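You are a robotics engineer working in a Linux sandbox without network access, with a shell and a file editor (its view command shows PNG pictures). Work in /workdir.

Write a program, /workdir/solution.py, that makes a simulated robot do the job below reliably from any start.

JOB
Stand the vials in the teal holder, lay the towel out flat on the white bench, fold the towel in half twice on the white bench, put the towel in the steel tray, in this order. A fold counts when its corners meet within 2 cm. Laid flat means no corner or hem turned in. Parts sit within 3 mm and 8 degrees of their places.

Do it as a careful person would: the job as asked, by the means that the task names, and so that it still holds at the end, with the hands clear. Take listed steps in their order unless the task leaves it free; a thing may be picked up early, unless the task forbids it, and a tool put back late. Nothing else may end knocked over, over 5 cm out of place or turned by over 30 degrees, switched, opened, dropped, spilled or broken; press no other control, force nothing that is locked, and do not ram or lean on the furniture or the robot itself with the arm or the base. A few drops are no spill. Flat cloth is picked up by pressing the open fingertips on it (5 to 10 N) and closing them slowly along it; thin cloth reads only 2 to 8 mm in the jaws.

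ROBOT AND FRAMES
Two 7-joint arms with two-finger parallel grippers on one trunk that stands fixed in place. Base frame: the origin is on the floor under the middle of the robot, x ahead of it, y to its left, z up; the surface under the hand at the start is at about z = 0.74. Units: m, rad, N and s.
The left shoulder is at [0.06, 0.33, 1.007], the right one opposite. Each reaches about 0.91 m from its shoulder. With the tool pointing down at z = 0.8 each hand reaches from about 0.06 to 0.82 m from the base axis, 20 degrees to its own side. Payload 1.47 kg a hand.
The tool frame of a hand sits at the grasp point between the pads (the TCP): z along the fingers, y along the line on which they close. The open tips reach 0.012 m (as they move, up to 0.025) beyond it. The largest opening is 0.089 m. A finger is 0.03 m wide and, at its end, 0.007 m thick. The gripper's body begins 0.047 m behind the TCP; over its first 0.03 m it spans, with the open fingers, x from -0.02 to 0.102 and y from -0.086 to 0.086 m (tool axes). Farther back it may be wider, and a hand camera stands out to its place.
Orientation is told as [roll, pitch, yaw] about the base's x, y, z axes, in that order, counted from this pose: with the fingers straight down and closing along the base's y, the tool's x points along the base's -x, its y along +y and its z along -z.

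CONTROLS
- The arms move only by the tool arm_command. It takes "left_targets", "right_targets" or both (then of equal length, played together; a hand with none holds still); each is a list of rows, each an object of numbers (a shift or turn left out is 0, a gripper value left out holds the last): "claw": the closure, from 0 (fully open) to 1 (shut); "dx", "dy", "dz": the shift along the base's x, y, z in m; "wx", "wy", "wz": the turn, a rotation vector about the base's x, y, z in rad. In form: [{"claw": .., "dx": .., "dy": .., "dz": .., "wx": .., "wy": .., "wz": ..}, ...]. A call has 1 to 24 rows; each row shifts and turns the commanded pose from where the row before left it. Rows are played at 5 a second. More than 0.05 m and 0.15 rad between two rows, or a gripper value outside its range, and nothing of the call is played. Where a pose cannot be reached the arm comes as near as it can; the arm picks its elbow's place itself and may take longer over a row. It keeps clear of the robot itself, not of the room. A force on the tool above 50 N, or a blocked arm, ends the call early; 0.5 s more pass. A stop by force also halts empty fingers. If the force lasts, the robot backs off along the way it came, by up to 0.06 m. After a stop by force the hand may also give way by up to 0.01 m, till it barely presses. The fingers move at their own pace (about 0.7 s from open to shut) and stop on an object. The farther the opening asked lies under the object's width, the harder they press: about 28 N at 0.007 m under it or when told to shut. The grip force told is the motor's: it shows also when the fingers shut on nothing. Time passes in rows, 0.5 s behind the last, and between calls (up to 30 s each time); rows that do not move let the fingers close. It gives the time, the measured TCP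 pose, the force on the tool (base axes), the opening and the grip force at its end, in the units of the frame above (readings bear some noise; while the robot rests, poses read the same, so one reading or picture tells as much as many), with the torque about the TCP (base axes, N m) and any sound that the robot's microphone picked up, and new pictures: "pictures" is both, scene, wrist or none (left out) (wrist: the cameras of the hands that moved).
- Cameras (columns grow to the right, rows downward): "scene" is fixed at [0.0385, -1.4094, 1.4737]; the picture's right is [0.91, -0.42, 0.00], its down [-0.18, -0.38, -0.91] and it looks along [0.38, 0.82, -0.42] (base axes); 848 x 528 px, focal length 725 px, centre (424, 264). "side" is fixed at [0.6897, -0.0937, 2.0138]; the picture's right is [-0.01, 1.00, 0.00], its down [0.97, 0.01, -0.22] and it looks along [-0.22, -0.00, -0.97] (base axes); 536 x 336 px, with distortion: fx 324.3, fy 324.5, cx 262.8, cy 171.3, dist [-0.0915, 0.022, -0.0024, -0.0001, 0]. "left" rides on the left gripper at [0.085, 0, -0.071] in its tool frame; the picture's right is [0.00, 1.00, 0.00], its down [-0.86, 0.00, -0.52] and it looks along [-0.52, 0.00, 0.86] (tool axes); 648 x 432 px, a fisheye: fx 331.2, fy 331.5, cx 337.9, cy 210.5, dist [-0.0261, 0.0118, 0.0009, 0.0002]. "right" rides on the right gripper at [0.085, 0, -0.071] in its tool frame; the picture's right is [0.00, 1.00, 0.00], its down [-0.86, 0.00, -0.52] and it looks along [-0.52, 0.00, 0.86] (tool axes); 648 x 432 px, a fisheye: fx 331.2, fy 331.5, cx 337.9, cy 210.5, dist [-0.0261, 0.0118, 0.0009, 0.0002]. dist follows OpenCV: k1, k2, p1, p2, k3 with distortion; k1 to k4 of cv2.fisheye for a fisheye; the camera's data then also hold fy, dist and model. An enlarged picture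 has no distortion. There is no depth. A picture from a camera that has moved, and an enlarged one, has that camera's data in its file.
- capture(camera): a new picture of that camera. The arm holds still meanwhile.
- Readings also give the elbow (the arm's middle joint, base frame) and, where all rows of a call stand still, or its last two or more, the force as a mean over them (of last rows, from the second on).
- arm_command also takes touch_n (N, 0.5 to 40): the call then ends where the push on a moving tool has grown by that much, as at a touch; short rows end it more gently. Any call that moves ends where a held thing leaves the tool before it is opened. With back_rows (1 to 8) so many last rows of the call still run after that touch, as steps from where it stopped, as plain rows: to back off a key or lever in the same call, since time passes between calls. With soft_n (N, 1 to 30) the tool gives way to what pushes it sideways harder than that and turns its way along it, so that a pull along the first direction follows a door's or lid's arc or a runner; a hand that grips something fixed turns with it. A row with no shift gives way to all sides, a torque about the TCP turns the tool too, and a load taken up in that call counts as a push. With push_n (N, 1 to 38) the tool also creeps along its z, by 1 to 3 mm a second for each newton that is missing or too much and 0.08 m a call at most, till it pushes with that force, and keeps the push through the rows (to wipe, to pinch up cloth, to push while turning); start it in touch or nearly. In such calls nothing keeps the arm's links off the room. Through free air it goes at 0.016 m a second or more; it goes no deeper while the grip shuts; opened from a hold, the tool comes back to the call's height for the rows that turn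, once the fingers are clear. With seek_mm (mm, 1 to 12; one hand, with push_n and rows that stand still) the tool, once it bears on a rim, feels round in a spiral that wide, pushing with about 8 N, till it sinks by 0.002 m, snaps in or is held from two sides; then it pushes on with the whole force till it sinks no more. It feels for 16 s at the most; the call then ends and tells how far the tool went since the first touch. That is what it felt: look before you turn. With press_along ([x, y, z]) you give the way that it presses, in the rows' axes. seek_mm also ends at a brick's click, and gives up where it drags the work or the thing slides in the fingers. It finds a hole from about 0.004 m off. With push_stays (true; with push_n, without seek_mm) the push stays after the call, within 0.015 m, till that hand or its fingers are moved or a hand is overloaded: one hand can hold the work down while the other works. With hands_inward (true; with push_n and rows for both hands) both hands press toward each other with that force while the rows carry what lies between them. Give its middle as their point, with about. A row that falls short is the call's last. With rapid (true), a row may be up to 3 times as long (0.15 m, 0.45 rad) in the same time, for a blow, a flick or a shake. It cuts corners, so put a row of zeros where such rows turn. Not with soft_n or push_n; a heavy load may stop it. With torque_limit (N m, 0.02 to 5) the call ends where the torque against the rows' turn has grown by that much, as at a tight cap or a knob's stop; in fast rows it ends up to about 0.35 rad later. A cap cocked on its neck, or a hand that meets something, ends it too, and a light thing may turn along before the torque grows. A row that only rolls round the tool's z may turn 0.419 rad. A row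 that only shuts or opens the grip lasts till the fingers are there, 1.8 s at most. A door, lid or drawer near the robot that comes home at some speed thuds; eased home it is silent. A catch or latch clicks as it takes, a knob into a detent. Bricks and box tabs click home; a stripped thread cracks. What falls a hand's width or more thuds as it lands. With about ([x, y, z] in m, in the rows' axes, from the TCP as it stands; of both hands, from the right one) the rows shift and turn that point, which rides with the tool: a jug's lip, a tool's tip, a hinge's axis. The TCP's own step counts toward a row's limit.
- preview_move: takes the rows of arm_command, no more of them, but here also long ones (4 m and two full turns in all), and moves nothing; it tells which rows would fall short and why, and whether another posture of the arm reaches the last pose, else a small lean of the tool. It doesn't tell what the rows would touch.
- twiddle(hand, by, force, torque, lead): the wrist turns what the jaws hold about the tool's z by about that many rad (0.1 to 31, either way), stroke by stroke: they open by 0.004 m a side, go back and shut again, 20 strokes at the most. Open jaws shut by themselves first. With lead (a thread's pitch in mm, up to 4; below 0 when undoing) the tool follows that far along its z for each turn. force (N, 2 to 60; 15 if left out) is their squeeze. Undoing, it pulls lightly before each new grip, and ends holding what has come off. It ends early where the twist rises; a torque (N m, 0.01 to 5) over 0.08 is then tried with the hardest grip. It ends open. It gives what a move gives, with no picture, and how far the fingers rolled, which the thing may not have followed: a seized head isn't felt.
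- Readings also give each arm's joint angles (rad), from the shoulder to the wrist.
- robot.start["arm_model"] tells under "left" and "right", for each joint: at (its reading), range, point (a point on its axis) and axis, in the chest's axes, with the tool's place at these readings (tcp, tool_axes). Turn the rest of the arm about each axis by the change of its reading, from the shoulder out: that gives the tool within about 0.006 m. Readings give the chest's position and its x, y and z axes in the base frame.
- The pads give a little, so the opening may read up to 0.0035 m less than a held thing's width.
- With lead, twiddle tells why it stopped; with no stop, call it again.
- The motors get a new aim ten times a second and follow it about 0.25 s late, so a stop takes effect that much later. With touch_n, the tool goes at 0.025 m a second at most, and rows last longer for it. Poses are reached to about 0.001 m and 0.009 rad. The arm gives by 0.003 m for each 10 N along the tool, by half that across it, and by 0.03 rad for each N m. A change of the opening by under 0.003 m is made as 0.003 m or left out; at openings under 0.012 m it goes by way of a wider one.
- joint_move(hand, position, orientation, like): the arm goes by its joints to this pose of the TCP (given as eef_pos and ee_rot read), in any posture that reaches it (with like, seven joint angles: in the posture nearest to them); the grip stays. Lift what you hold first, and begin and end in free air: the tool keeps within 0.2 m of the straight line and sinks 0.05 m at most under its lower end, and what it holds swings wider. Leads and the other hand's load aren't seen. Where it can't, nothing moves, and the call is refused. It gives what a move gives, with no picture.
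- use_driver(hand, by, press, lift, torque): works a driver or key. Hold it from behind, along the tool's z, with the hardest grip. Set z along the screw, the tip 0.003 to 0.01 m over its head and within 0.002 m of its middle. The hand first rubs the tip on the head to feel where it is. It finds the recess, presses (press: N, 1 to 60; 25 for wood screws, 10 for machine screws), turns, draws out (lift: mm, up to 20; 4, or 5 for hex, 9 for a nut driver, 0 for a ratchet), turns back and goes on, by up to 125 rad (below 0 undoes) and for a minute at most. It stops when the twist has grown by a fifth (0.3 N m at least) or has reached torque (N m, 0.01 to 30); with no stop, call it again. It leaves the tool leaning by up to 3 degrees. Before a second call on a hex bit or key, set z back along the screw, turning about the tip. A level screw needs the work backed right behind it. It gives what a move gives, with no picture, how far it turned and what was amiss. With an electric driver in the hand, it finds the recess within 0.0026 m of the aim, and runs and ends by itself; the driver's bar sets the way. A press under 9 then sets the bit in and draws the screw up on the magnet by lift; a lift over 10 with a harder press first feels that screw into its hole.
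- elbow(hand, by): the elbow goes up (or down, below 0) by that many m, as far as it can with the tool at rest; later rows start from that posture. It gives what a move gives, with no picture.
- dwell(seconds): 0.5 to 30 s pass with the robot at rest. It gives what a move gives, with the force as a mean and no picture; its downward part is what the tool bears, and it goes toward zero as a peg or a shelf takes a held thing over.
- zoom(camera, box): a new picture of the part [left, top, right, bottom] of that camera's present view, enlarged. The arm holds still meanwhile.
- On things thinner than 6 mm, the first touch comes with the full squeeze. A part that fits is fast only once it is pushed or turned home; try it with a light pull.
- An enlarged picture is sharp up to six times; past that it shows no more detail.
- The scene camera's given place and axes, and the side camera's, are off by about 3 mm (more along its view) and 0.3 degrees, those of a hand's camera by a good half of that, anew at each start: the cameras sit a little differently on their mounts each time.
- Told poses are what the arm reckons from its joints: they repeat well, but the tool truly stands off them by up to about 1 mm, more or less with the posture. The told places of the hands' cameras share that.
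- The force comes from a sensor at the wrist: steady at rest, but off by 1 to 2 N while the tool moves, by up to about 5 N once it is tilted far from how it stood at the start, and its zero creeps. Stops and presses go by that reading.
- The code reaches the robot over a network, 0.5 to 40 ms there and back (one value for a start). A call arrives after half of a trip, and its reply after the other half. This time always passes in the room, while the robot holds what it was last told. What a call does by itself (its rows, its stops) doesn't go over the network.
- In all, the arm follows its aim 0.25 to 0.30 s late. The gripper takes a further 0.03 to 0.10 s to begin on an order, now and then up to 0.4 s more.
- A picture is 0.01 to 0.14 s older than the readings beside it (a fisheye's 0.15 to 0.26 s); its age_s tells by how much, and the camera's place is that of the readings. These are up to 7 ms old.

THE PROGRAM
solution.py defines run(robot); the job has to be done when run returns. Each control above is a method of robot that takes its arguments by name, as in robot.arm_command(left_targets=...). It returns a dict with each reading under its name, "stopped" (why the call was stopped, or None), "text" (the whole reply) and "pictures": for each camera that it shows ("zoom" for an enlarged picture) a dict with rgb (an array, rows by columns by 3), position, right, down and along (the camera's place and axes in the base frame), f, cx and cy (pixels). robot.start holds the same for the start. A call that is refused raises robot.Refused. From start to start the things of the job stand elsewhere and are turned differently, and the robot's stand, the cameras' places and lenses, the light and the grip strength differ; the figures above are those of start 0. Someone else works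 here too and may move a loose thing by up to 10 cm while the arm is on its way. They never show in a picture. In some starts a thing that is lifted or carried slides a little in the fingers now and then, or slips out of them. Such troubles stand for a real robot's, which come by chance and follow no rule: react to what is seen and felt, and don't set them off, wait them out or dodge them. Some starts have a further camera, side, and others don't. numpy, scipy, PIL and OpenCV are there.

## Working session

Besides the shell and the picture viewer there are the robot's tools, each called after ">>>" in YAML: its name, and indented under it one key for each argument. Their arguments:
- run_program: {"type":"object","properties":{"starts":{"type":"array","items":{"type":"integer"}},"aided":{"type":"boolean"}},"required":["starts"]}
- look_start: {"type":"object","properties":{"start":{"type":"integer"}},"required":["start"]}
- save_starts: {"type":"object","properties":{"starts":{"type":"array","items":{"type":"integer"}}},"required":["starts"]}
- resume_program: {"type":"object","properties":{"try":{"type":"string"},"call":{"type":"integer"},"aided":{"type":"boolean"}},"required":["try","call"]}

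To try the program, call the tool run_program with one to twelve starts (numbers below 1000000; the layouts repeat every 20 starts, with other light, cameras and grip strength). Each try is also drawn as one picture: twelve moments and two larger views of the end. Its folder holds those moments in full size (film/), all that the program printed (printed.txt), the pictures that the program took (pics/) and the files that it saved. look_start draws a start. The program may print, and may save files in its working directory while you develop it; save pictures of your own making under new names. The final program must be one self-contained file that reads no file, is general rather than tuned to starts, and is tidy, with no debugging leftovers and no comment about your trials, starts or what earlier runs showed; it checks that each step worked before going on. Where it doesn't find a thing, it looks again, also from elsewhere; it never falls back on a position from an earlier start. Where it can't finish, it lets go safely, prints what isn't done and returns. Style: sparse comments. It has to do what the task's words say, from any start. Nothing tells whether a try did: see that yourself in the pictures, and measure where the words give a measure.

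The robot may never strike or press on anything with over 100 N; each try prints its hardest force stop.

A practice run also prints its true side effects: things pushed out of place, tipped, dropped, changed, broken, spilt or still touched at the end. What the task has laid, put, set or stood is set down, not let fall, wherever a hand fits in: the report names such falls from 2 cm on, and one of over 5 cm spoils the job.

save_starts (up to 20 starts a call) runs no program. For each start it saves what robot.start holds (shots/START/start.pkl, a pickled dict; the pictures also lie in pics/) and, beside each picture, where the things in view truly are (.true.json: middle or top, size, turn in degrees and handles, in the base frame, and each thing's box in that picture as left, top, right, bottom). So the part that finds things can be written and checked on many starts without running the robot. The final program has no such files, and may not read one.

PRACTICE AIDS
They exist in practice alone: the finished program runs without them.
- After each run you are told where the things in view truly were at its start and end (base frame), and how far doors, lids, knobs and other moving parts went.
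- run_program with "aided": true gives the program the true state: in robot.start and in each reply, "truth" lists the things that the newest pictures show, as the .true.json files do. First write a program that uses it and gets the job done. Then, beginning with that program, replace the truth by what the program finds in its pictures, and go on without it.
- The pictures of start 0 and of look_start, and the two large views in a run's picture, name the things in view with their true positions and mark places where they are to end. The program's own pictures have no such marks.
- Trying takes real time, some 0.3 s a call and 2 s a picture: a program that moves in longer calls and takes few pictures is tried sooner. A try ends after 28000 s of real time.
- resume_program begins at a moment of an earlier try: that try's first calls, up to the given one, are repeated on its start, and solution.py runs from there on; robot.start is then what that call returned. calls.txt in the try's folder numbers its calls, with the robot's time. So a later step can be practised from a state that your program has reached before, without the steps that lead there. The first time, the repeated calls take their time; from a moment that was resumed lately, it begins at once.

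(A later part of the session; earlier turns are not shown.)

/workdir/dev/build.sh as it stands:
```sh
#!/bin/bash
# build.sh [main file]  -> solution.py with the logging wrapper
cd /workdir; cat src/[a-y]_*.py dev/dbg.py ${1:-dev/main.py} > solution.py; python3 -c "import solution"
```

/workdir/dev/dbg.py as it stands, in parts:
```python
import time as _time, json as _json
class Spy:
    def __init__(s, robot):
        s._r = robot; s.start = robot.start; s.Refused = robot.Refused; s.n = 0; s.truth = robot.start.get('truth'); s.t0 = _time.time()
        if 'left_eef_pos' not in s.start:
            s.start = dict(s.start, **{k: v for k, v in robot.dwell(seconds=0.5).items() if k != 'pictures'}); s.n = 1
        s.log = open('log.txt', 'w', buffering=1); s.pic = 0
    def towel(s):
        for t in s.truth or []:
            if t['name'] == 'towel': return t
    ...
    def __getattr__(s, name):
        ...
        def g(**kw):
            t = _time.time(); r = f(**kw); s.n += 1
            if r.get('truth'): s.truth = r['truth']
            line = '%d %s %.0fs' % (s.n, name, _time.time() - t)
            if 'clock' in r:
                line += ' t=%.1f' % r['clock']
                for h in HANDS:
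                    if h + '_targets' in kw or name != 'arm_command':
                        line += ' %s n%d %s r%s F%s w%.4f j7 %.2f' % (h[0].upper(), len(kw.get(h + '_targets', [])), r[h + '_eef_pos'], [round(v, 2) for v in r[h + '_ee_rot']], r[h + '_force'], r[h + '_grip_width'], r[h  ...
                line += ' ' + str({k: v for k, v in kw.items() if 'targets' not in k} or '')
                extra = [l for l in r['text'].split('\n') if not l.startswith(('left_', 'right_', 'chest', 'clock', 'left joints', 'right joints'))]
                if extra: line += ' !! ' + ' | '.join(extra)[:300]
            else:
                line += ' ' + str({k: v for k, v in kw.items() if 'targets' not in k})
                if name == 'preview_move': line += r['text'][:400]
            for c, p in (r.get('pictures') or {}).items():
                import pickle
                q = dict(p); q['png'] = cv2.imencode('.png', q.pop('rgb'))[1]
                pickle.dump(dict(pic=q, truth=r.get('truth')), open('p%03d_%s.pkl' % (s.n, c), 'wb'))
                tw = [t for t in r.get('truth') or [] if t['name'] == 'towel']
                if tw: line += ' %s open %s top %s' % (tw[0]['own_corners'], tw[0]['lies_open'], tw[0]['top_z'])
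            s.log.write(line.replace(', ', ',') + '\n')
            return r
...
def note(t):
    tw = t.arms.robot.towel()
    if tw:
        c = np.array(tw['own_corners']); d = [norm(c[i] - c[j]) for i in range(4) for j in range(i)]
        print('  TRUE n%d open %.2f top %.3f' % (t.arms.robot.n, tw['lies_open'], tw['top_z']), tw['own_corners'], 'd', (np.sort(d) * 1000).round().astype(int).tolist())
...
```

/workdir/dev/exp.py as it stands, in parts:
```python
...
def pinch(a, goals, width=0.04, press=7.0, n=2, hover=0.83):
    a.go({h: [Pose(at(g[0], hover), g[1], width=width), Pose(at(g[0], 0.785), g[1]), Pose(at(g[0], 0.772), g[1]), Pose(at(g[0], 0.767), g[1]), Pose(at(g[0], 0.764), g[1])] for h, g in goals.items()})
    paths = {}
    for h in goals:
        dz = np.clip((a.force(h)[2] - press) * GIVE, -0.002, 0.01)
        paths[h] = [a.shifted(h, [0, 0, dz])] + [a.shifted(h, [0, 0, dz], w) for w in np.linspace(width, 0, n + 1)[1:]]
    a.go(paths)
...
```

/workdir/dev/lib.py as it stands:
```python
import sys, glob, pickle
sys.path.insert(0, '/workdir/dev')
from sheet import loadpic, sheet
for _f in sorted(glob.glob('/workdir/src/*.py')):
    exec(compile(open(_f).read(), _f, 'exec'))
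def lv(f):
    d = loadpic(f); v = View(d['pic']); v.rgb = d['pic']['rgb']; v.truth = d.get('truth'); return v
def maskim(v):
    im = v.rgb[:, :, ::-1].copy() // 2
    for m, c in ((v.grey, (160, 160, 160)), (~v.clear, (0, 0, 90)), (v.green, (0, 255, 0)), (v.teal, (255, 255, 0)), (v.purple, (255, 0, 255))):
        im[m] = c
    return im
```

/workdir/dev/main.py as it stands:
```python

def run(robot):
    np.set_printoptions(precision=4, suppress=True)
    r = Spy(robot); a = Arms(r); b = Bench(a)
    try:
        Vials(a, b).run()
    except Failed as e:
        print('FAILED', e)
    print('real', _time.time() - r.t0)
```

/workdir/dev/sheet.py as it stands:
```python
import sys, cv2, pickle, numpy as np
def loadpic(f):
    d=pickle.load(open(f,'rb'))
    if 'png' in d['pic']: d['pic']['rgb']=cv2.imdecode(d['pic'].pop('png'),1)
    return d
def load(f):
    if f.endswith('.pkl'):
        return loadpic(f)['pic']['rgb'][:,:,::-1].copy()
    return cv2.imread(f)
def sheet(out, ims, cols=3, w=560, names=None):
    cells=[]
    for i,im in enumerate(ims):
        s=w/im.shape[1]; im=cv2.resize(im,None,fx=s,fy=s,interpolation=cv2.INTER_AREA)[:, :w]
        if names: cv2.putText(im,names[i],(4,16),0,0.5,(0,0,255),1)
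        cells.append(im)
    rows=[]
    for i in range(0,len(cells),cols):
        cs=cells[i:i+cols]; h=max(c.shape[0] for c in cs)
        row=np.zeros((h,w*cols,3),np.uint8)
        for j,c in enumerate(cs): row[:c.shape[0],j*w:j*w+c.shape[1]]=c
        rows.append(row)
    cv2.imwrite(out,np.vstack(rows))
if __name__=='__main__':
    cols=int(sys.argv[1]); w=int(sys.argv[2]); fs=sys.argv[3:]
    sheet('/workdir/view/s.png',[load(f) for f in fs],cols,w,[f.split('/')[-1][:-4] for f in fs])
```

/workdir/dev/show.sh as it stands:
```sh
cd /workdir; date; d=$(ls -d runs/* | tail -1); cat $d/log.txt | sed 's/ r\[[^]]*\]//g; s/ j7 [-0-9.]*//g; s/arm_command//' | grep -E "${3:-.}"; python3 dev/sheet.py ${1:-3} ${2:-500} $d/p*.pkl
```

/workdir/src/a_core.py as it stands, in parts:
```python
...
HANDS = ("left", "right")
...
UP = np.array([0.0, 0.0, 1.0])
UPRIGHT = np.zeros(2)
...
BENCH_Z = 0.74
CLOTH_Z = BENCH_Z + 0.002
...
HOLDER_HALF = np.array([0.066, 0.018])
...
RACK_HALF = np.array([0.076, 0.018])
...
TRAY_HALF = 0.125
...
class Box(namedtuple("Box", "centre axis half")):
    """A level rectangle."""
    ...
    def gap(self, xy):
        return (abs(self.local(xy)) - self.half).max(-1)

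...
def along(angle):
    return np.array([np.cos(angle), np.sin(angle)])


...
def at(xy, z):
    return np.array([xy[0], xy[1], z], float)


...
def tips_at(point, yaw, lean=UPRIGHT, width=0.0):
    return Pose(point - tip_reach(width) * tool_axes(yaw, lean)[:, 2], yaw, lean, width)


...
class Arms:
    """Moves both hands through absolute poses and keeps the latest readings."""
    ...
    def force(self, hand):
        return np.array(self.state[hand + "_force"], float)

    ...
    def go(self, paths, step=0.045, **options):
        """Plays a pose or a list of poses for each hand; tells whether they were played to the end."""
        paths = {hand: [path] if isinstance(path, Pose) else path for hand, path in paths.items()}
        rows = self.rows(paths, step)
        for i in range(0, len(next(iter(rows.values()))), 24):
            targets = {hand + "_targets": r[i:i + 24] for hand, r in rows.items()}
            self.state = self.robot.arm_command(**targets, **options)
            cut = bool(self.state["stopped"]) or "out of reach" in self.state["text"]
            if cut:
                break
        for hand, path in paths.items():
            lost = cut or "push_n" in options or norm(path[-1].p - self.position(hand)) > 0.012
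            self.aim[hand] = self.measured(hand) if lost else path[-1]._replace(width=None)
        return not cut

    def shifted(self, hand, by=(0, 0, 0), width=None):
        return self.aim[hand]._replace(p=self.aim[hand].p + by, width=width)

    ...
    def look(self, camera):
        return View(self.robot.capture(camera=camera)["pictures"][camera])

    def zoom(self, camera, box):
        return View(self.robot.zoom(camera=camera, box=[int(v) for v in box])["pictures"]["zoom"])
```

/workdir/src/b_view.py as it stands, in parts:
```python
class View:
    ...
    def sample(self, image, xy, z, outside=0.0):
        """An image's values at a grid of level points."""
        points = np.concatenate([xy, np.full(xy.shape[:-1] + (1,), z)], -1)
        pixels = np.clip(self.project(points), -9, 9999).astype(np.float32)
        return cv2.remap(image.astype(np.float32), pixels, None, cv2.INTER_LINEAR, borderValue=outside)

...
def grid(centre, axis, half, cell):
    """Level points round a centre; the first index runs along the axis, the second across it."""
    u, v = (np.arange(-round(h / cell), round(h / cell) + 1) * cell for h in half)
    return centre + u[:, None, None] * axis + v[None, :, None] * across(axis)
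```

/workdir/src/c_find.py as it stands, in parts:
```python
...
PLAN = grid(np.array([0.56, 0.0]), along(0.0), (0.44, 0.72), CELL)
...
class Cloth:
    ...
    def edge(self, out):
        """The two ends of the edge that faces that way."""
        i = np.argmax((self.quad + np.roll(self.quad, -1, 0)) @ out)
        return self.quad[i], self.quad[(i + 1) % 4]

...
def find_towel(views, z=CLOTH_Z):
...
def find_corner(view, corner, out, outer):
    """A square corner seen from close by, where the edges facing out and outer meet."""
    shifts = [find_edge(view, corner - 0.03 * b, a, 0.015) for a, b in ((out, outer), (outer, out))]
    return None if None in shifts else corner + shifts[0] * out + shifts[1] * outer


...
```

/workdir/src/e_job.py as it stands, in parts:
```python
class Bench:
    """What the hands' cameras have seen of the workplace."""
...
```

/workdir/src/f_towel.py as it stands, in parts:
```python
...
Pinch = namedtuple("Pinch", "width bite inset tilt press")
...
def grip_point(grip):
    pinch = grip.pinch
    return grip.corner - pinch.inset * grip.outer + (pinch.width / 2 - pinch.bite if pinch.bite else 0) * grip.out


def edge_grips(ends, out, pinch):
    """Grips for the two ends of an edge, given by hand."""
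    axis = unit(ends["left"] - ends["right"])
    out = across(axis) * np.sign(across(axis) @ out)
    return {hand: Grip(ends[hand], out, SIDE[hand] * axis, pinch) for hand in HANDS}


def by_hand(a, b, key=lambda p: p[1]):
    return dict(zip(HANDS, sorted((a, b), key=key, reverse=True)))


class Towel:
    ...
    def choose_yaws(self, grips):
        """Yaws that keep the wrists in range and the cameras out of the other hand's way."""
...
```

```bash
cd /workdir; cat > dev/story.py <<'EOF'
# story.py run-dirs : one row per run of plan-view mosaics at each two-camera look, with true corners
exec(open('/workdir/dev/lib.py').read())
import re, os
def plan_image(vs, centre=(0.53, 0.0), half=(0.3, 0.36), cell=0.003):
    g = grid(np.array(centre), along(0.0), half, cell); tot = 0; w = 1e-9
    for v in vs:
        c = v.sample(np.dstack([v.rgb, v.clear]), g, CLOTH_Z); n = (((g - v.origin[:2]) ** 2).sum(2) + 0.05) ** -8 * (c[..., 3] > 0.99)
        tot = tot + c[..., :3] * n[..., None]; w = w + n
    im = np.uint8(np.clip(255 * (tot / w[..., None] / 255) ** 0.75, 0, 255))[:, :, ::-1].copy()
    for t in vs[-1].truth or []:
        if t['name'] == 'towel':
            for i, p in enumerate(t['own_corners']):
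                q = np.rint((p[:2] - g[0, 0]) / cell).astype(int); cv2.circle(im, (q[1], q[0]), 2, [(0,0,255),(255,0,0),(0,255,255),(255,0,255)][i], -1)
    return im
def looks(d):
    fs = sorted(glob.glob(d + '/p*_left.pkl')); out = []
    for f in fs:
        n = int(re.search(r'p(\d+)_left', f).group(1)); g = '%s/p%03d_right.pkl' % (d, n + 1)
        if os.path.exists(g) and pickle.load(open(f, 'rb'))['pic']['position'][2] > 1.1: out.append((n, f, g))
    return out
if __name__ == '__main__':
    skip = int(os.environ.get('SKIP', 1)); cols = int(os.environ.get('COLS', 8)); ims = []; names = []
    for d in sys.argv[1:]:
        L = looks(d)[skip:][:int(os.environ.get('MAX', 99))]
        for n, f, g in L:
            vs = [lv(f), lv(g)]; c = find_towel(vs)
            ims.append(plan_image(vs, c.box.centre if c else (0.5, 0), (0.24, 0.28), 0.56 / (1920 // cols))); names.append(d.split('start')[-1] + ':%d' % (n + 1))
        while len(ims) % cols and not os.environ.get('PACK'): ims.append(np.zeros((9, 90, 3), np.uint8)); names.append('')
    sheet('/workdir/view/s.png', ims, cols, 1920 // cols, names)
EOF
python3 dev/story.py runs/017*; for d in runs/017*; do echo $d; grep -E "^apart|^take" $d/printed.txt | head -8 | tr '\n' ';' | tr -s ' '; echo; grep -E '!!' $d/log.txt | grep -v "as much as was asked" | sed 's/ .*!!//' | cut -c1-200; done
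```

```text
runs/017_start0
take left [0.4986 0.3352] [0.4997 0.3362] 4.69;take right [0.4214 0.0711] [0.4148 0.0681] -2.11;apart 0.4276486455957839 [-0.2 -0.2 -0.1] [ 0.2 0.2 -0.4] 0.0024 0.0016;take left [0.6294 0.2392] [0.6349 0.2354] 3.87;take right [0.3788 0.0137] [0.38 0.0154] -2.41;apart 0.3364782472964496 [ 0.1 -2.1 0. ] [ 0. 2.3 -0.3] 0.0029 0.0019;take left [0.6921 0.1763] [0.6824 0.1805] 4.64;take right [ 0.667 -0.177] [ 0.6665 -0.1765] -4.78;
78 left hand out of reach,approached as far as the arm can: row 10 (row 10: the arm would meet the other arm; short by 0.022 m and 0.0 rad)
81 left hand out of reach,approached as far as the arm can: row 2 (row 2: the arm would meet the other arm; short by 0.015 m and 0.0 rad)
97 stops so far: 1,the hardest at 50 N | stopped in row 2 (right hand): the force on the tool passed its limit at 50 N (the readings are from after the stop); the commanded pose is now the measured on
98 stops so far: 1,the hardest at 50 N
101 stops so far: 1,the hardest at 50 N
102 stops so far: 1,the hardest at 50 N
104 stops so far: 1,the hardest at 50 N
107 stops so far: 1,the hardest at 50 N
108 stops so far: 1,the hardest at 50 N
runs/017_start1
take left [0.4963 0.4352] [0.4977 0.4372] 4.72;take right [0.4254 0.1711] [0.4165 0.168 ] -2.07;apart 0.4317023809472583 [ 0.1 -0.7 0.3] [0.2 0.1 0. ] 0.0036 0.002;take left [0.6406 0.2832] [0.6385 0.2826] 3.89;take right [0.3848 0.0454] [0.3835 0.049 ] -2.39;apart 0.42773048727458507 [-0.1 -0.4 0.2] [ 0.1 -0.3 -0.2] 0.0 0.0015;take left [ 0.6392 -0.1697] None 3.25;take left [0.3731 0.0046] [0.3734 0.0069] 2.53;
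runs/017_start11
take left [0.6506 0.3832] [0.6495 0.3883] 4.64;take right [0.5797 0.1191] [0.5744 0.1185] -5.2;apart 0.4309007961326948 [ 0.3 0.2 -0.2] [ 0.1 0.2 -0.3] 0.0029 0.0012;take left [0.6683 0.2812] [0.6701 0.283 ] 3.94;take right [0.4268 0.0354] [0.425 0.0435] -2.35;apart 0.43255168041552294 [0.6 0.4 0.1] [-0.1 -0.2 -0.3] 0.0 0.0016;take left [ 0.4597 -0.0528] [ 0.4532 -0.0457] 5.09;take right [ 0.3268 -0.2177] [ 0.3285 -0.2044] -3.19;
runs/017_start16
take left [0.4986 0.3292] [0.499 0.3352] 4.65;take right [0.4191 0.0691] [0.4155 0.07 ] -2.1;apart 0.42969919821740704 [-0.5 -0.4 -0.4] [ 0.1 0.3 -0.1] 0.0032 0.0024;take left [ 0.3828 -0.0063] [ 0.3832 -0.0073] 2.45;take right [ 0.6426 -0.2226] [ 0.6204 -0.2126] -3.84;apart 0.3029773622195189 [-0.3 -2.8 -0.6] [ 0. 2. -0.1] 0.0019 0.0024;take left [0.3231 0.1346] [0.3214 0.1359] 4.83;take right [ 0.3651 -0.2146] [ 0.3654 -0.2171] -4.59;
61 stopped in row 3 (right hand): the held thing left the tool; the commanded pose is now the measured one
84 stops so far: 1,the hardest at 50 N | stopped in row 3 (left hand): the force on the tool passed its limit at 50 N (the readings are from after the stop); the commanded pose is now the measured one
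85 stops so far: 1,the hardest at 50 N
88 stops so far: 1,the hardest at 50 N
91 stops so far: 1,the hardest at 50 N
92 stops so far: 1,the hardest at 50 N
runs/017_start19
take left [0.5483 0.4872] [0.5471 0.4891] 4.8;take right [0.4734 0.2251] [0.4633 0.2181] -2.08;apart 0.43027512700499404 [ 0. -0.5 0.2] [ 0.2 -0.4 0.1] 0.0027 0.0021;take left [0.6817 0.3472] [0.6791 0.3503] 3.98;take right [0.4668 0.11 ] [0.4643 0.1095] -2.31;apart 0.42694915562475233 [0. 0.3 0. ] [-0.1 -0.4 0.2] 0.0017 0.0;take left [0.6849 0.3429] [0.6889 0.3401] 3.44;take right [0.3611 0.2774] [0.3585 0.2665] -2.44;
43 stopped in row 4 (right hand): the held thing left the tool; the commanded pose is now the measured one
111 stopped in row 3 (left hand): the held thing left the tool; the commanded pose is now the measured one
122 right hand out of reach,approached as far as the arm can: row 7 (row 7: the arm is stretched; short by 0.045 m and 0.052 rad)
runs/017_start4
take left [0.5966 0.3372] [0.5947 0.3411] 4.75;take right [0.5254 0.0688] [0.5245 0.0681] -5.18;apart 0.43180000162687115 [ 0.3 -0.8 0. ] [ 0.3 0.4 -0.8] 0.0028 0.002;take left [0.6363 0.2449] [0.6297 0.2428] 3.97;take right [ 0.4008 -0.0114] [ 0.3993 -0.01 ] -2.31;apart 0.43339128594217424 [ 0.3 -0.2 0.1] [-0.1 0. 0. ] 0.0 0.0;take left [0.6483 0.2492] [0.6427 0.2542] 3.92;take right [0.3988 0.0023] [0.3974 0.0044] -2.36;
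42 stopped in row 3 (right hand): the held thing left the tool; the commanded pose is now the measured one
72 stopped in row 3 (left hand): the held thing left the tool; the commanded pose is now the measured one
102 stopped in row 3 (left hand): the held thing left the tool; the commanded pose is now the measured one
```

View /workdir/view/s.png

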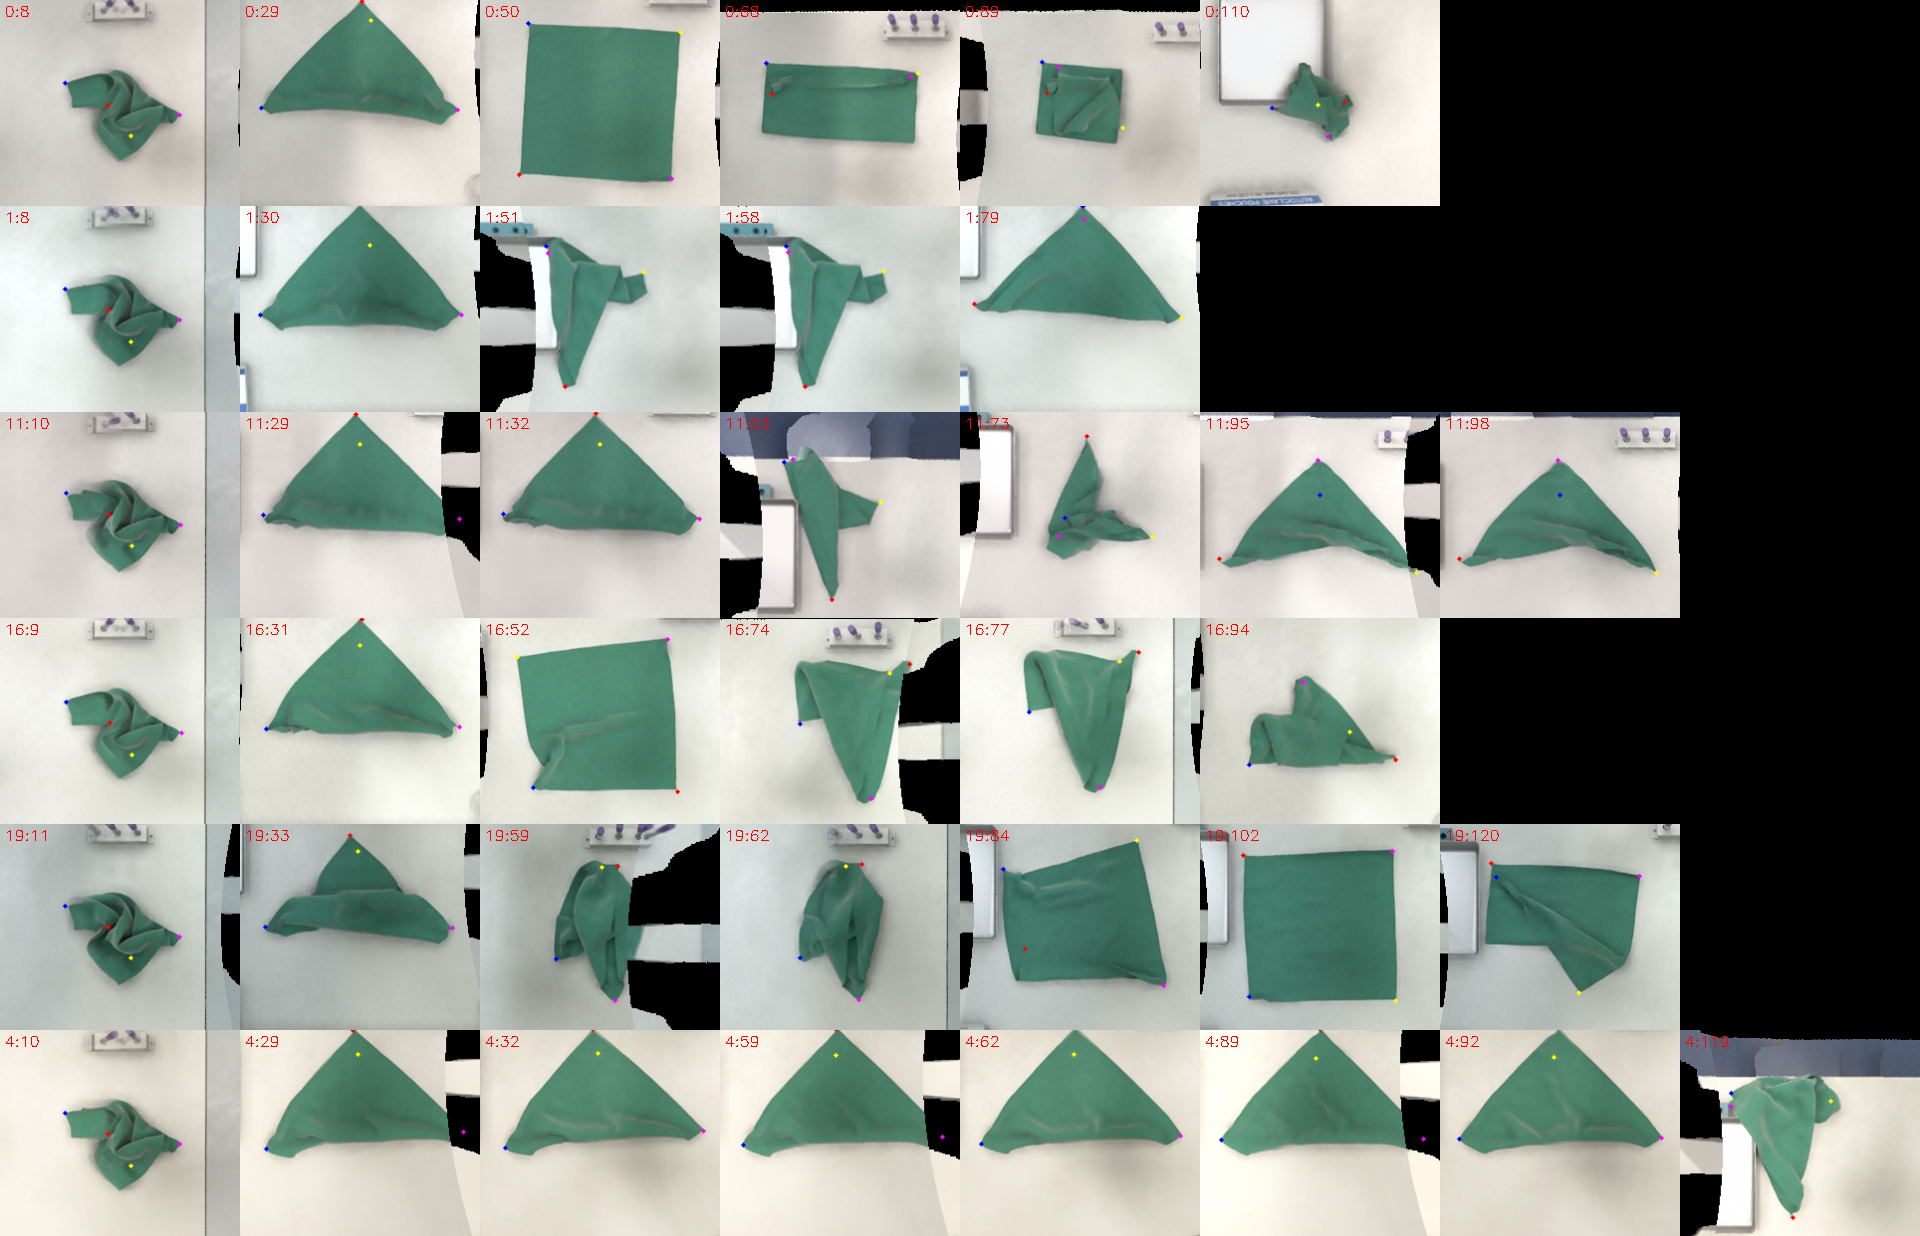

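```bash
cd /workdir; f() { grep -E "^($2) " runs/017_start$1/log.txt | sed 's/ j7 [-0-9.]*//g; s/arm_command//; s/\[\[0.*//; s/!!.*/!!/' ; echo; }; f 0 "35|36|37|38|56|57|58|95|96|97"; f 4 "39|40|41|42|43|70|71|72"; f 16 "82|83|84"; ls runs/017_start0/*zoom*; python3 dev/sheet.py 4 480 runs/017_start0/p0{24,25,45,46,63,64}_zoom.pkl runs/017_start19/p09{7,8}_zoom.pkl
```

```text
35  5s t=55.8 L n1 [0.628,0.224,0.7652] r[0.04,0.0,-2.41] F[-0.4,0.1,2.7] w0.0355 R n1 [0.3916,0.0223,0.7655] r[0.03,0.0,-2.41] F[-0.8,-0.2,3.8] w0.0355 
36  4s t=56.6 L n1 [0.628,0.224,0.7651] r[0.04,0.0,-2.41] F[-1.0,0.1,4.2] w0.0355 R n1 [0.3922,0.023,0.7653] r[0.03,0.0,-2.41] F[-0.8,-0.5,4.9] w0.0360 
37  5s t=57.3 L n1 [0.6281,0.2239,0.7651] r[0.04,0.0,-2.41] F[-2.1,0.3,6.1] w0.0355 R n1 [0.3924,0.0229,0.7652] r[0.03,0.0,-2.41] F[-0.6,-0.3,4.8] w0.0360 
38  76s t=68.5 L n3 [0.6294,0.2238,0.7657] r[0.04,0.0,-2.41] F[0.6,-0.6,5.6] w0.0029 R n3 [0.3925,0.0239,0.7675] r[0.03,0.01,-2.41] F[-1.6,-0.2,8.7] w0.0064 
56  3s t=95.6 L n1 [0.6784,0.1673,0.7653] r[-0.03,0.0,-1.64] F[-0.8,0.1,3.8] w0.0360 R n1 [0.665,-0.1637,0.7654] r[0.03,0.0,1.5] F[-0.9,-0.4,4.9] w0.0365 
57  3s t=96.3 L n1 [0.6787,0.1672,0.7653] r[-0.03,0.0,-1.64] F[-1.0,0.2,5.1] w0.0360 R n1 [0.665,-0.1637,0.7654] r[0.03,0.0,1.5] F[-1.0,-0.3,4.8] w0.0365 
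58  39s t=102.8 L n3 [0.68,0.1671,0.7662] r[-0.02,-0.0,-1.64] F[0.0,-0.1,5.5] w0.0051 R n3 [0.6654,-0.1629,0.7663] r[0.03,0.0,1.5] F[-0.3,0.2,5.4] w0.0019 
95  4s t=157.1 L n1 [0.347,0.0399,0.7666] r[0.13,-0.01,-1.66] F[-0.4,0.1,6.1] w0.0509 R n1 [0.3328,-0.1251,0.766] r[-0.12,0.0,1.49] F[-3.0,-2.1,9.4] w0.0509 
96  4s t=157.8 L n1 [0.3474,0.0401,0.7664] r[0.13,-0.01,-1.66] F[-0.3,-0.5,6.6] w0.0509 R n1 [0.3325,-0.1251,0.766] r[-0.12,0.0,1.49] F[-2.1,-1.7,6.9] w0.0509 
97  8s t=159.3 L n3 [0.3512,0.038,0.771] r[0.14,-0.01,-1.66] F[0.2,-0.1,4.4] w0.0147 R n3 [0.3309,-0.1236,0.7668] r[-0.11,-0.0,1.48] F[0.2,0.8,0.6] w0.0237  !!

39  4s t=60.8 L n1 [0.6244,0.2309,0.7657] r[0.03,0.0,-2.32] F[-0.8,-0.1,3.6] w0.0356 R n1 [0.4114,-0.003,0.765] r[0.03,0.0,-2.32] F[-0.6,-0.6,5.3] w0.0356 
40  3s t=61.5 L n1 [0.6242,0.231,0.7656] r[0.04,0.0,-2.32] F[-0.5,-0.2,5.0] w0.0356 R n1 [0.4112,-0.0029,0.7651] r[0.03,0.01,-2.32] F[-0.1,-0.7,5.3] w0.0356 
41  33s t=67.8 L n3 [0.6246,0.2305,0.7666] r[0.03,0.0,-2.32] F[-1.2,-0.3,6.4] w0.0000 R n3 [0.4115,-0.001,0.7656] r[0.03,0.01,-2.31] F[-1.1,0.6,6.0] w0.0036 
42  6s t=69.1 L n20 [0.6232,0.2272,0.8329] r[-0.0,0.0,-2.3] F[-0.3,0.2,0.1] w0.0000 R n20 [0.4135,-0.0082,0.8306] r[-0.0,0.0,-2.3] F[-0.1,0.1,-0.1] w0.0000  !!
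43  8s t=74.5 L n24 [0.571,0.2128,0.8788] r[-0.0,0.01,-2.19] F[0.2,-0.1,0.1] w0.0000 R n24 [0.3947,-0.0533,0.8787] r[0.0,0.0,-2.19] F[-0.2,-0.2,-0.1] w0.0000 {'touch_n': 3.0}
70  4s t=129.3 L n1 [0.6364,0.2427,0.7659] r[0.04,0.01,-2.36] F[-0.3,-0.4,4.8] w0.0360 R n1 [0.4097,0.0114,0.7648] r[0.03,0.0,-2.36] F[-1.6,-1.4,6.8] w0.0364 
71  15s t=131.7 L n3 [0.6369,0.2426,0.7662] r[0.03,0.0,-2.36] F[-0.3,0.7,6.1] w0.0000 R n3 [0.4106,0.0125,0.7655] r[0.03,0.01,-2.36] F[-0.1,-0.3,6.4] w0.0000 
72  5s t=132.9 L n20 [0.6352,0.2388,0.8322] r[0.01,0.0,-2.35] F[0.3,-0.4,0.2] w0.0000 R n20 [0.4134,0.0059,0.8325] r[0.0,0.0,-2.34] F[-0.1,-0.5,-0.1] w0.0000  !!

82  2s t=138.5 L n1 [0.3265,0.293,0.7642] r[0.0,-0.0,-0.7] F[-0.3,-0.4,2.0] w0.0397 R n1 [0.4399,0.0619,0.766] r[-0.0,-0.0,2.49] F[-0.6,-0.8,4.0] w0.0400 
83  2s t=139.3 L n1 [0.3265,0.293,0.7641] r[0.0,-0.0,-0.7] F[-1.2,0.0,4.9] w0.0397 R n1 [0.4403,0.0624,0.7656] r[-0.0,-0.0,2.49] F[-0.8,-1.0,5.5] w0.0400 
84  8s t=141.3 L n3 [0.3263,0.2928,0.7647] r[0.0,0.0,-0.7] F[-0.1,-0.1,2.5] w0.0029 R n3 [0.4404,0.0628,0.7663] r[-0.0,-0.01,2.49] F[0.0,-0.1,1.3] w0.0019  !!

runs/017_start0/p020_zoom.pkl
runs/017_start0/p022_zoom.pkl
runs/017_start0/p023_zoom.pkl
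runs/017_start0/p041_zoom.pkl
runs/017_start0/p043_zoom.pkl
runs/017_start0/p044_zoom.pkl
runs/017_start0/p063_zoom.pkl
runs/017_start0/p064_zoom.pkl
runs/017_start0/p082_zoom.pkl
runs/017_start0/p083_zoom.pkl
runs/017_start0/p099_zoom.pkl
runs/017_start0/p100_zoom.pkl
runs/017_start0/p103_zoom.pkl
runs/017_start0/p105_zoom.pkl
runs/017_start0/p106_zoom.pklTraceback (most recent call last):
  File "/workdir/dev/sheet.py", line 25, in <module>
    sheet('/workdir/view/s.png',[load(f) for f in fs],cols,w,[f.split('/')[-1][:-4] for f in fs])
                                 ~~~~^^^
  File "/workdir/dev/sheet.py", line 8, in load
    return loadpic(f)['pic']['rgb'][:,:,::-1].copy()
           ~~~~~~~^^^
  File "/workdir/dev/sheet.py", line 3, in loadpic
    d=pickle.load(open(f,'rb'))
                  ~~~~^^^^^^^^
FileNotFoundError: [Errno 2] No such file or directory: 'runs/017_start0/p024_zoom.pkl'
```

View /workdir/view/s.png

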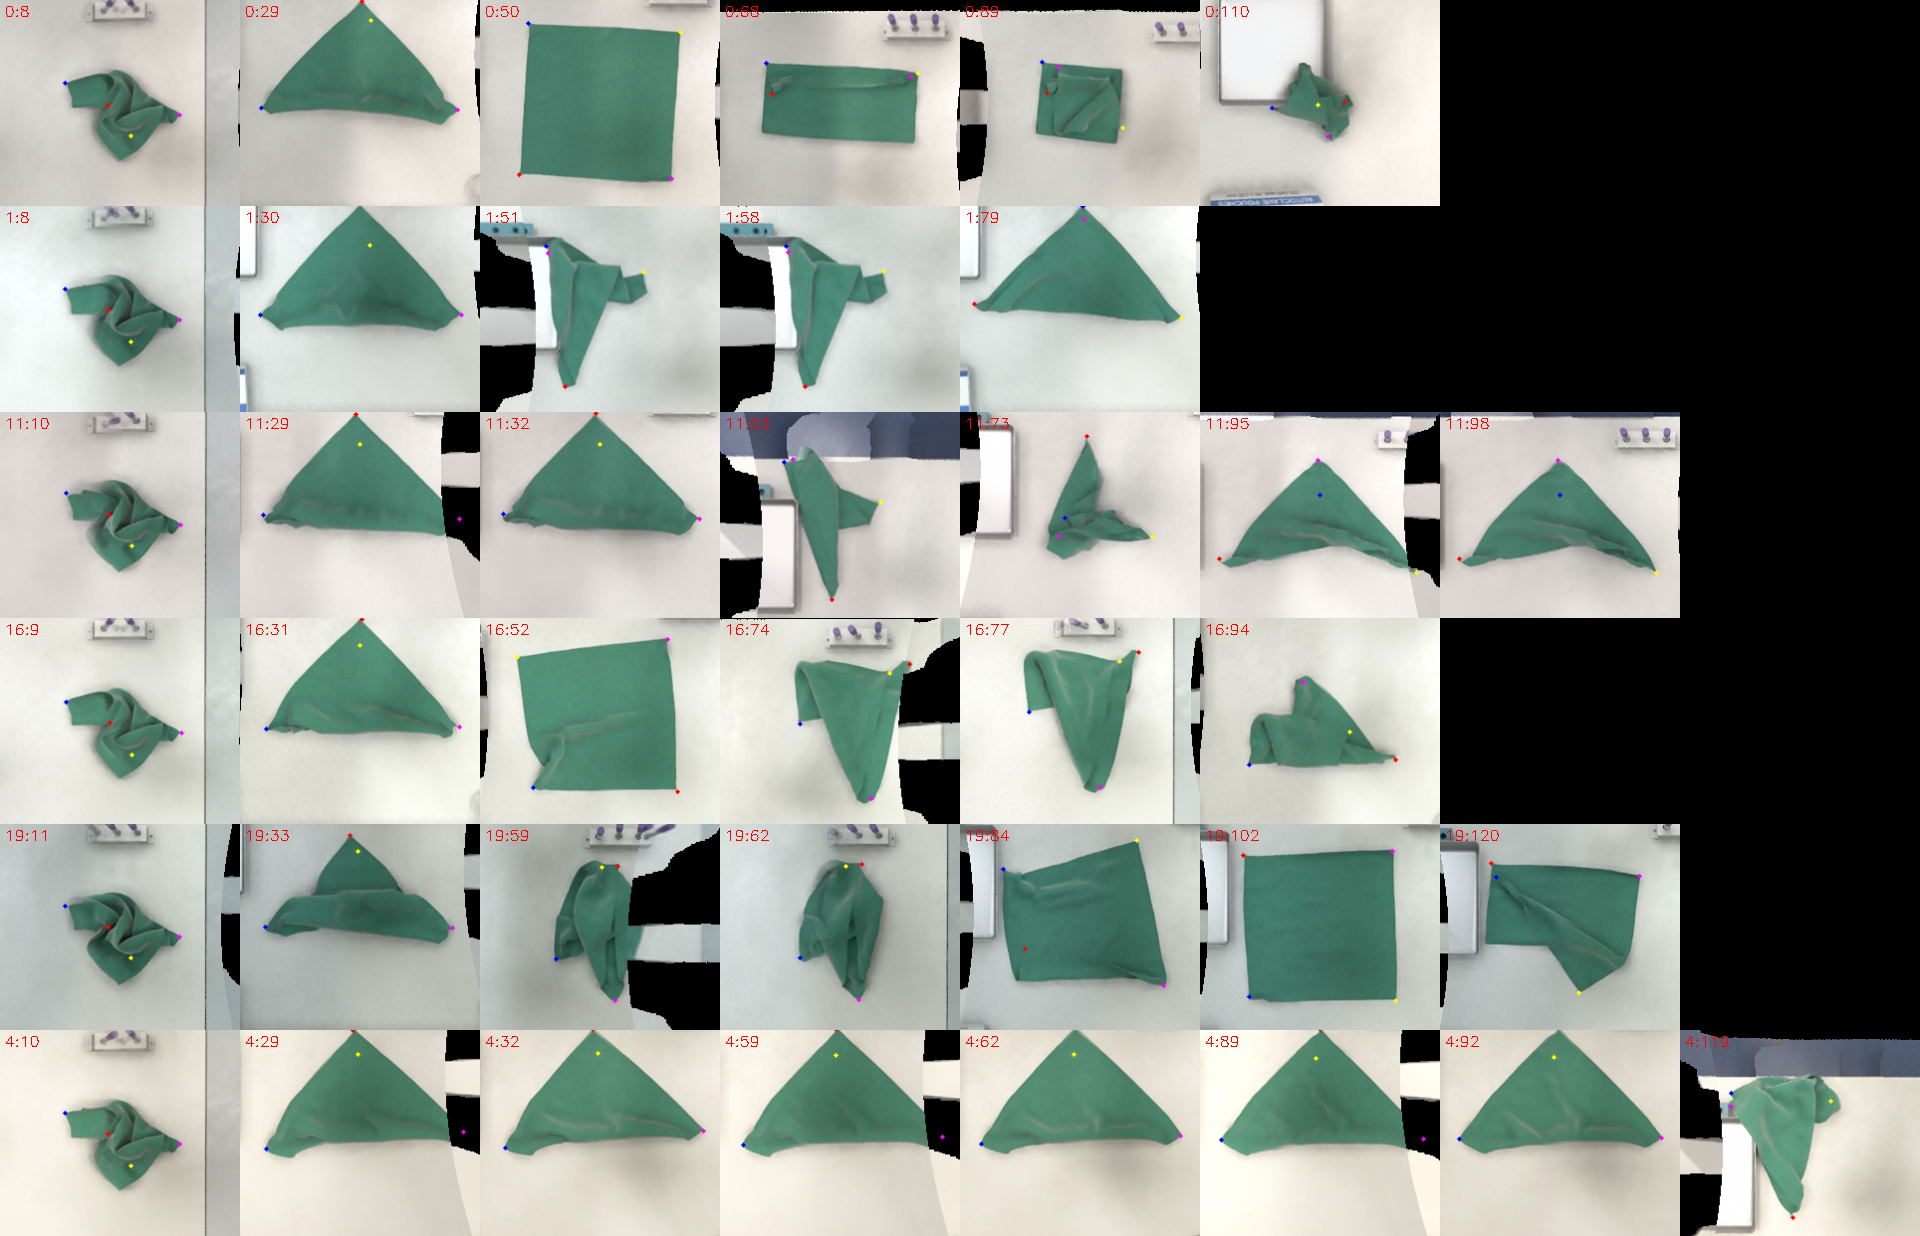

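```bash
cd /workdir; python3 - <<'EOF'
s=open('dev/sheet.py').read()
s=s.replace("return loadpic(f)['pic']['rgb'][:,:,::-1].copy()","return np.uint8(255*(loadpic(f)['pic']['rgb'][:,:,::-1]/255.)**0.65).copy()")
open('dev/sheet.py','w').write(s)
EOF
rm view/s.png; python3 dev/sheet.py 4 400 runs/017_start0/p0{22,23,43,44,63,64,82,83}_zoom.pkl
```

```text
(no output)
```

View /workdir/view/s.png

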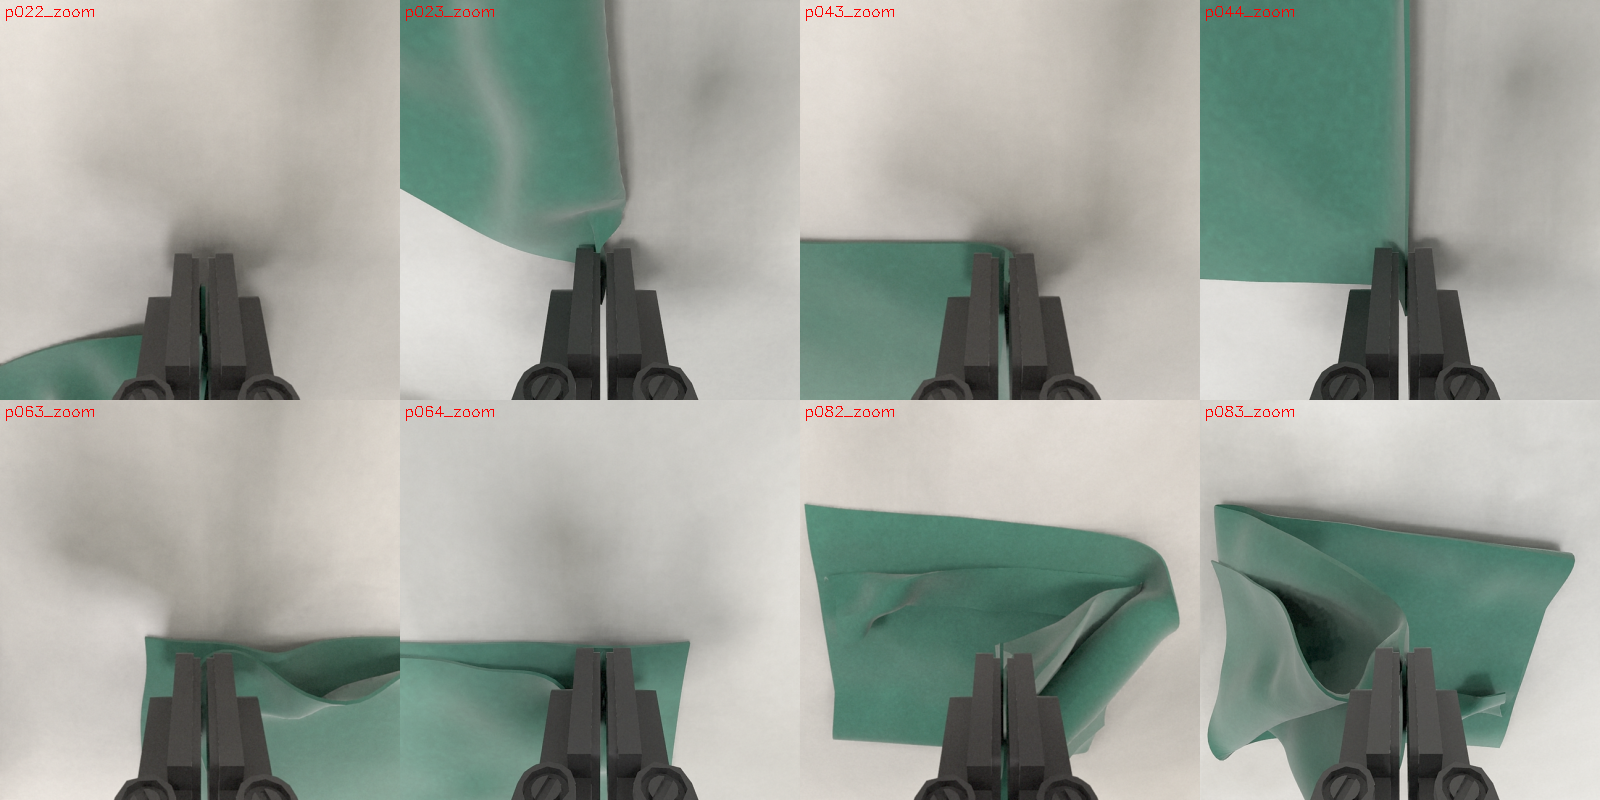

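```bash
cd /workdir; python3 - <<'EOF'
s=open('dev/dbg.py').read()
s=s.replace("s.log = open('log.txt', 'w', buffering=1); s.pic = 0","s.log = _log(); s.pic = 0")
s=s.replace("class Spy:","""_L = []
def _log():
    if not _L: _L.append(open('log.txt', 'w', buffering=1))
    return _L[0]
say = print
def print(*a): say('  #', *a, file=_log())
class Spy:""")
s=s.replace("'left joints', 'right joints'))]","'left joints', 'right joints', 'stops so far'))]")
s+='''
def setup(robot, ox=0.0, oy=0.0):
    """For resumed tries: the known furniture by hand."""
    np.set_printoptions(precision=4, suppress=True, legacy='1.25')
    r = Spy(robot); a = Arms(r); b = Bench(a); o = np.array([ox, oy])
    b.holder = Box(o + [.284, -.415], along(np.pi / 2), HOLDER_HALF); b.tray = Box(o + [.427, -.415], along(0), np.full(2, TRAY_HALF)); b.rack = Box(o + [.261, .195], along(np.pi / 2), RACK_HALF)
    t = Towel.__new__(Towel); t.arms = a; t.bench = b; t.cloth = None; t.just_held = []
    t.clutter = Box(o + [.543, -.105], along(0), np.array([.334, .489])).gap(PLAN) > 0
    return r, a, b, t
'''
open('dev/dbg.py','w').write(s)
EOF
cat > dev/log.sh <<'EOF'
#!/bin/bash
# log.sh pattern dirs...
p="$1"; shift
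for d in "$@"; do echo "--- $d"; sed 's/ r\[[^]]*\]//g; s/ j7 [-0-9.]*//g; s/arm_command//; s/} \[\[0.*/}/; s/  */ /g' $d/log.txt | grep -E "$p" | cut -c1-${W:-220}; done
EOF
chmod +x dev/log.sh
cat > dev/x1.py <<'EOF'

def press_on(t, grips, yaws):
    a = t.arms
    def pose(hand, height):
        g = grips[hand]
        return tips_at(at(grip_point(g), BENCH_Z + height + (g.pinch.width / 2 + 0.004) * abs(g.pinch.tilt)), yaws[hand], -g.pinch.tilt * g.out, g.pinch.width)
    a.go({h: [pose(h, z) for z in (0.06, 0.02, 0.009, 0.004, 0.0)] for h in grips})
    for _ in range(2):
        ex = {h: a.force(h)[2] - g.pinch.press for h, g in grips.items()}
        if max(map(abs, ex.values())) < 1.5: break
        a.go({h: a.shifted(h, ex[h] * 0.0005 * UP) for h in grips})
def tipz(a):
    for h in HANDS: a.zoom(h, [338 - 85, 255 - 45, 338 + 85, 255 + 85])
def run(robot):
    r, a, b, t = setup(robot)
    t.look()
    ends = by_hand(*t.cloth.edge(t.AHEAD))
    for PL, PR in [(Pinch(.036, .016, .013, 0.0, 7), Pinch(.036, .016, .013, 0.06, 7)), (Pinch(.036, .024, .013, 0.0, 7), Pinch(.036, .024, .013, -0.03, 7)), (Pinch(.04, .032, .013, 0.0, 7), Pinch(.024, .032, .013, 0.0, 7))]:
        g = edge_grips(ends, t.AHEAD, PL); g['right'] = g['right']._replace(pinch=PR)
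        yaws = t.choose_yaws(g)
        a.go({h: tips_at(at(grip_point(g[h]), .82), yaws[h], UPRIGHT, .04) for h in HANDS})
        for h in HANDS:
            c = find_corner(a.look(h), g[h].corner, g[h].out, g[h].outer)
            if c is not None: ends[h] = c; g[h] = g[h]._replace(corner=c)
        print(PL, PR, ends); note(t)
        press_on(t, g, yaws); tipz(a)
        for w in (0.016, 0.008):
            a.go({h: a.shifted(h, width=w) for h in HANDS}); tipz(a); note(t)
        a.go({h: a.shifted(h, width=0.0) for h in HANDS})
        a.go({h: a.shifted(h, 0.02 * UP) for h in HANDS}); tipz(a); note(t)
        a.go({h: [a.shifted(h, -0.014 * UP), a.shifted(h, -0.014 * UP, 0.04), a.shifted(h, 0.03 * UP)] for h in HANDS})
EOF
dev/build.sh dev/x1.py
```

```text
(no output)
```

>>> resume_program:
  try: "017_start0"
  call: 50
  aided: true

```text
start 0: the program ran to its end; ended at 147 s after 60 calls; force stops 0; side effects: none; picture: runs/018_start0/film.png
truly, at the start (base frame, m): spore vial middle [0.261, 0.24, 0.774], turned -90.0 degrees; spore vial middle [0.261, 0.195, 0.774], turned -90.0 degrees; spore vial middle [0.261, 0.15, 0.774], turned -90.0 degrees; towel middle [0.473, 0.19, 0.761], its own corners [[0.473, 0.168, 0.741], [0.423, 0.067, 0.75], [0.546, 0.221, 0.741], [0.496, 0.336, 0.741]], 24% lying open; white bench top [0.543, -0.105, 0.74], turned -90.0 degrees; tray top [0.427, -0.415, 0.744], turned -90.0 degrees; steel tray middle [0.409, -0.415, 0.76], turned -90.0 degrees
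truly, at the end (base frame, m): spore vial middle [0.261, 0.24, 0.774], turned -90.0 degrees; spore vial middle [0.261, 0.195, 0.774], turned -90.0 degrees; spore vial middle [0.261, 0.15, 0.774], turned -90.0 degrees; towel middle [0.54, 0.013, 0.741], its own corners [[0.706, -0.171, 0.741], [0.353, -0.155, 0.741], [0.375, 0.201, 0.741], [0.718, 0.178, 0.751]], 99% lying open; white bench top [0.543, -0.105, 0.74], turned -90.0 degrees; tray top [0.427, -0.415, 0.744], turned -90.0 degrees; measuring flask middle [0.809, 0.295, 0.845], turned -80.0 degrees; box of autoclave pouches middle [0.814, -0.435, 0.765], turned -87.0 degrees; measuring cylinder middle [0.809, 0.515, 0.865], turned -100.0 degrees; steel tray middle [0.409, -0.415, 0.76], turned -90.0 degrees
```

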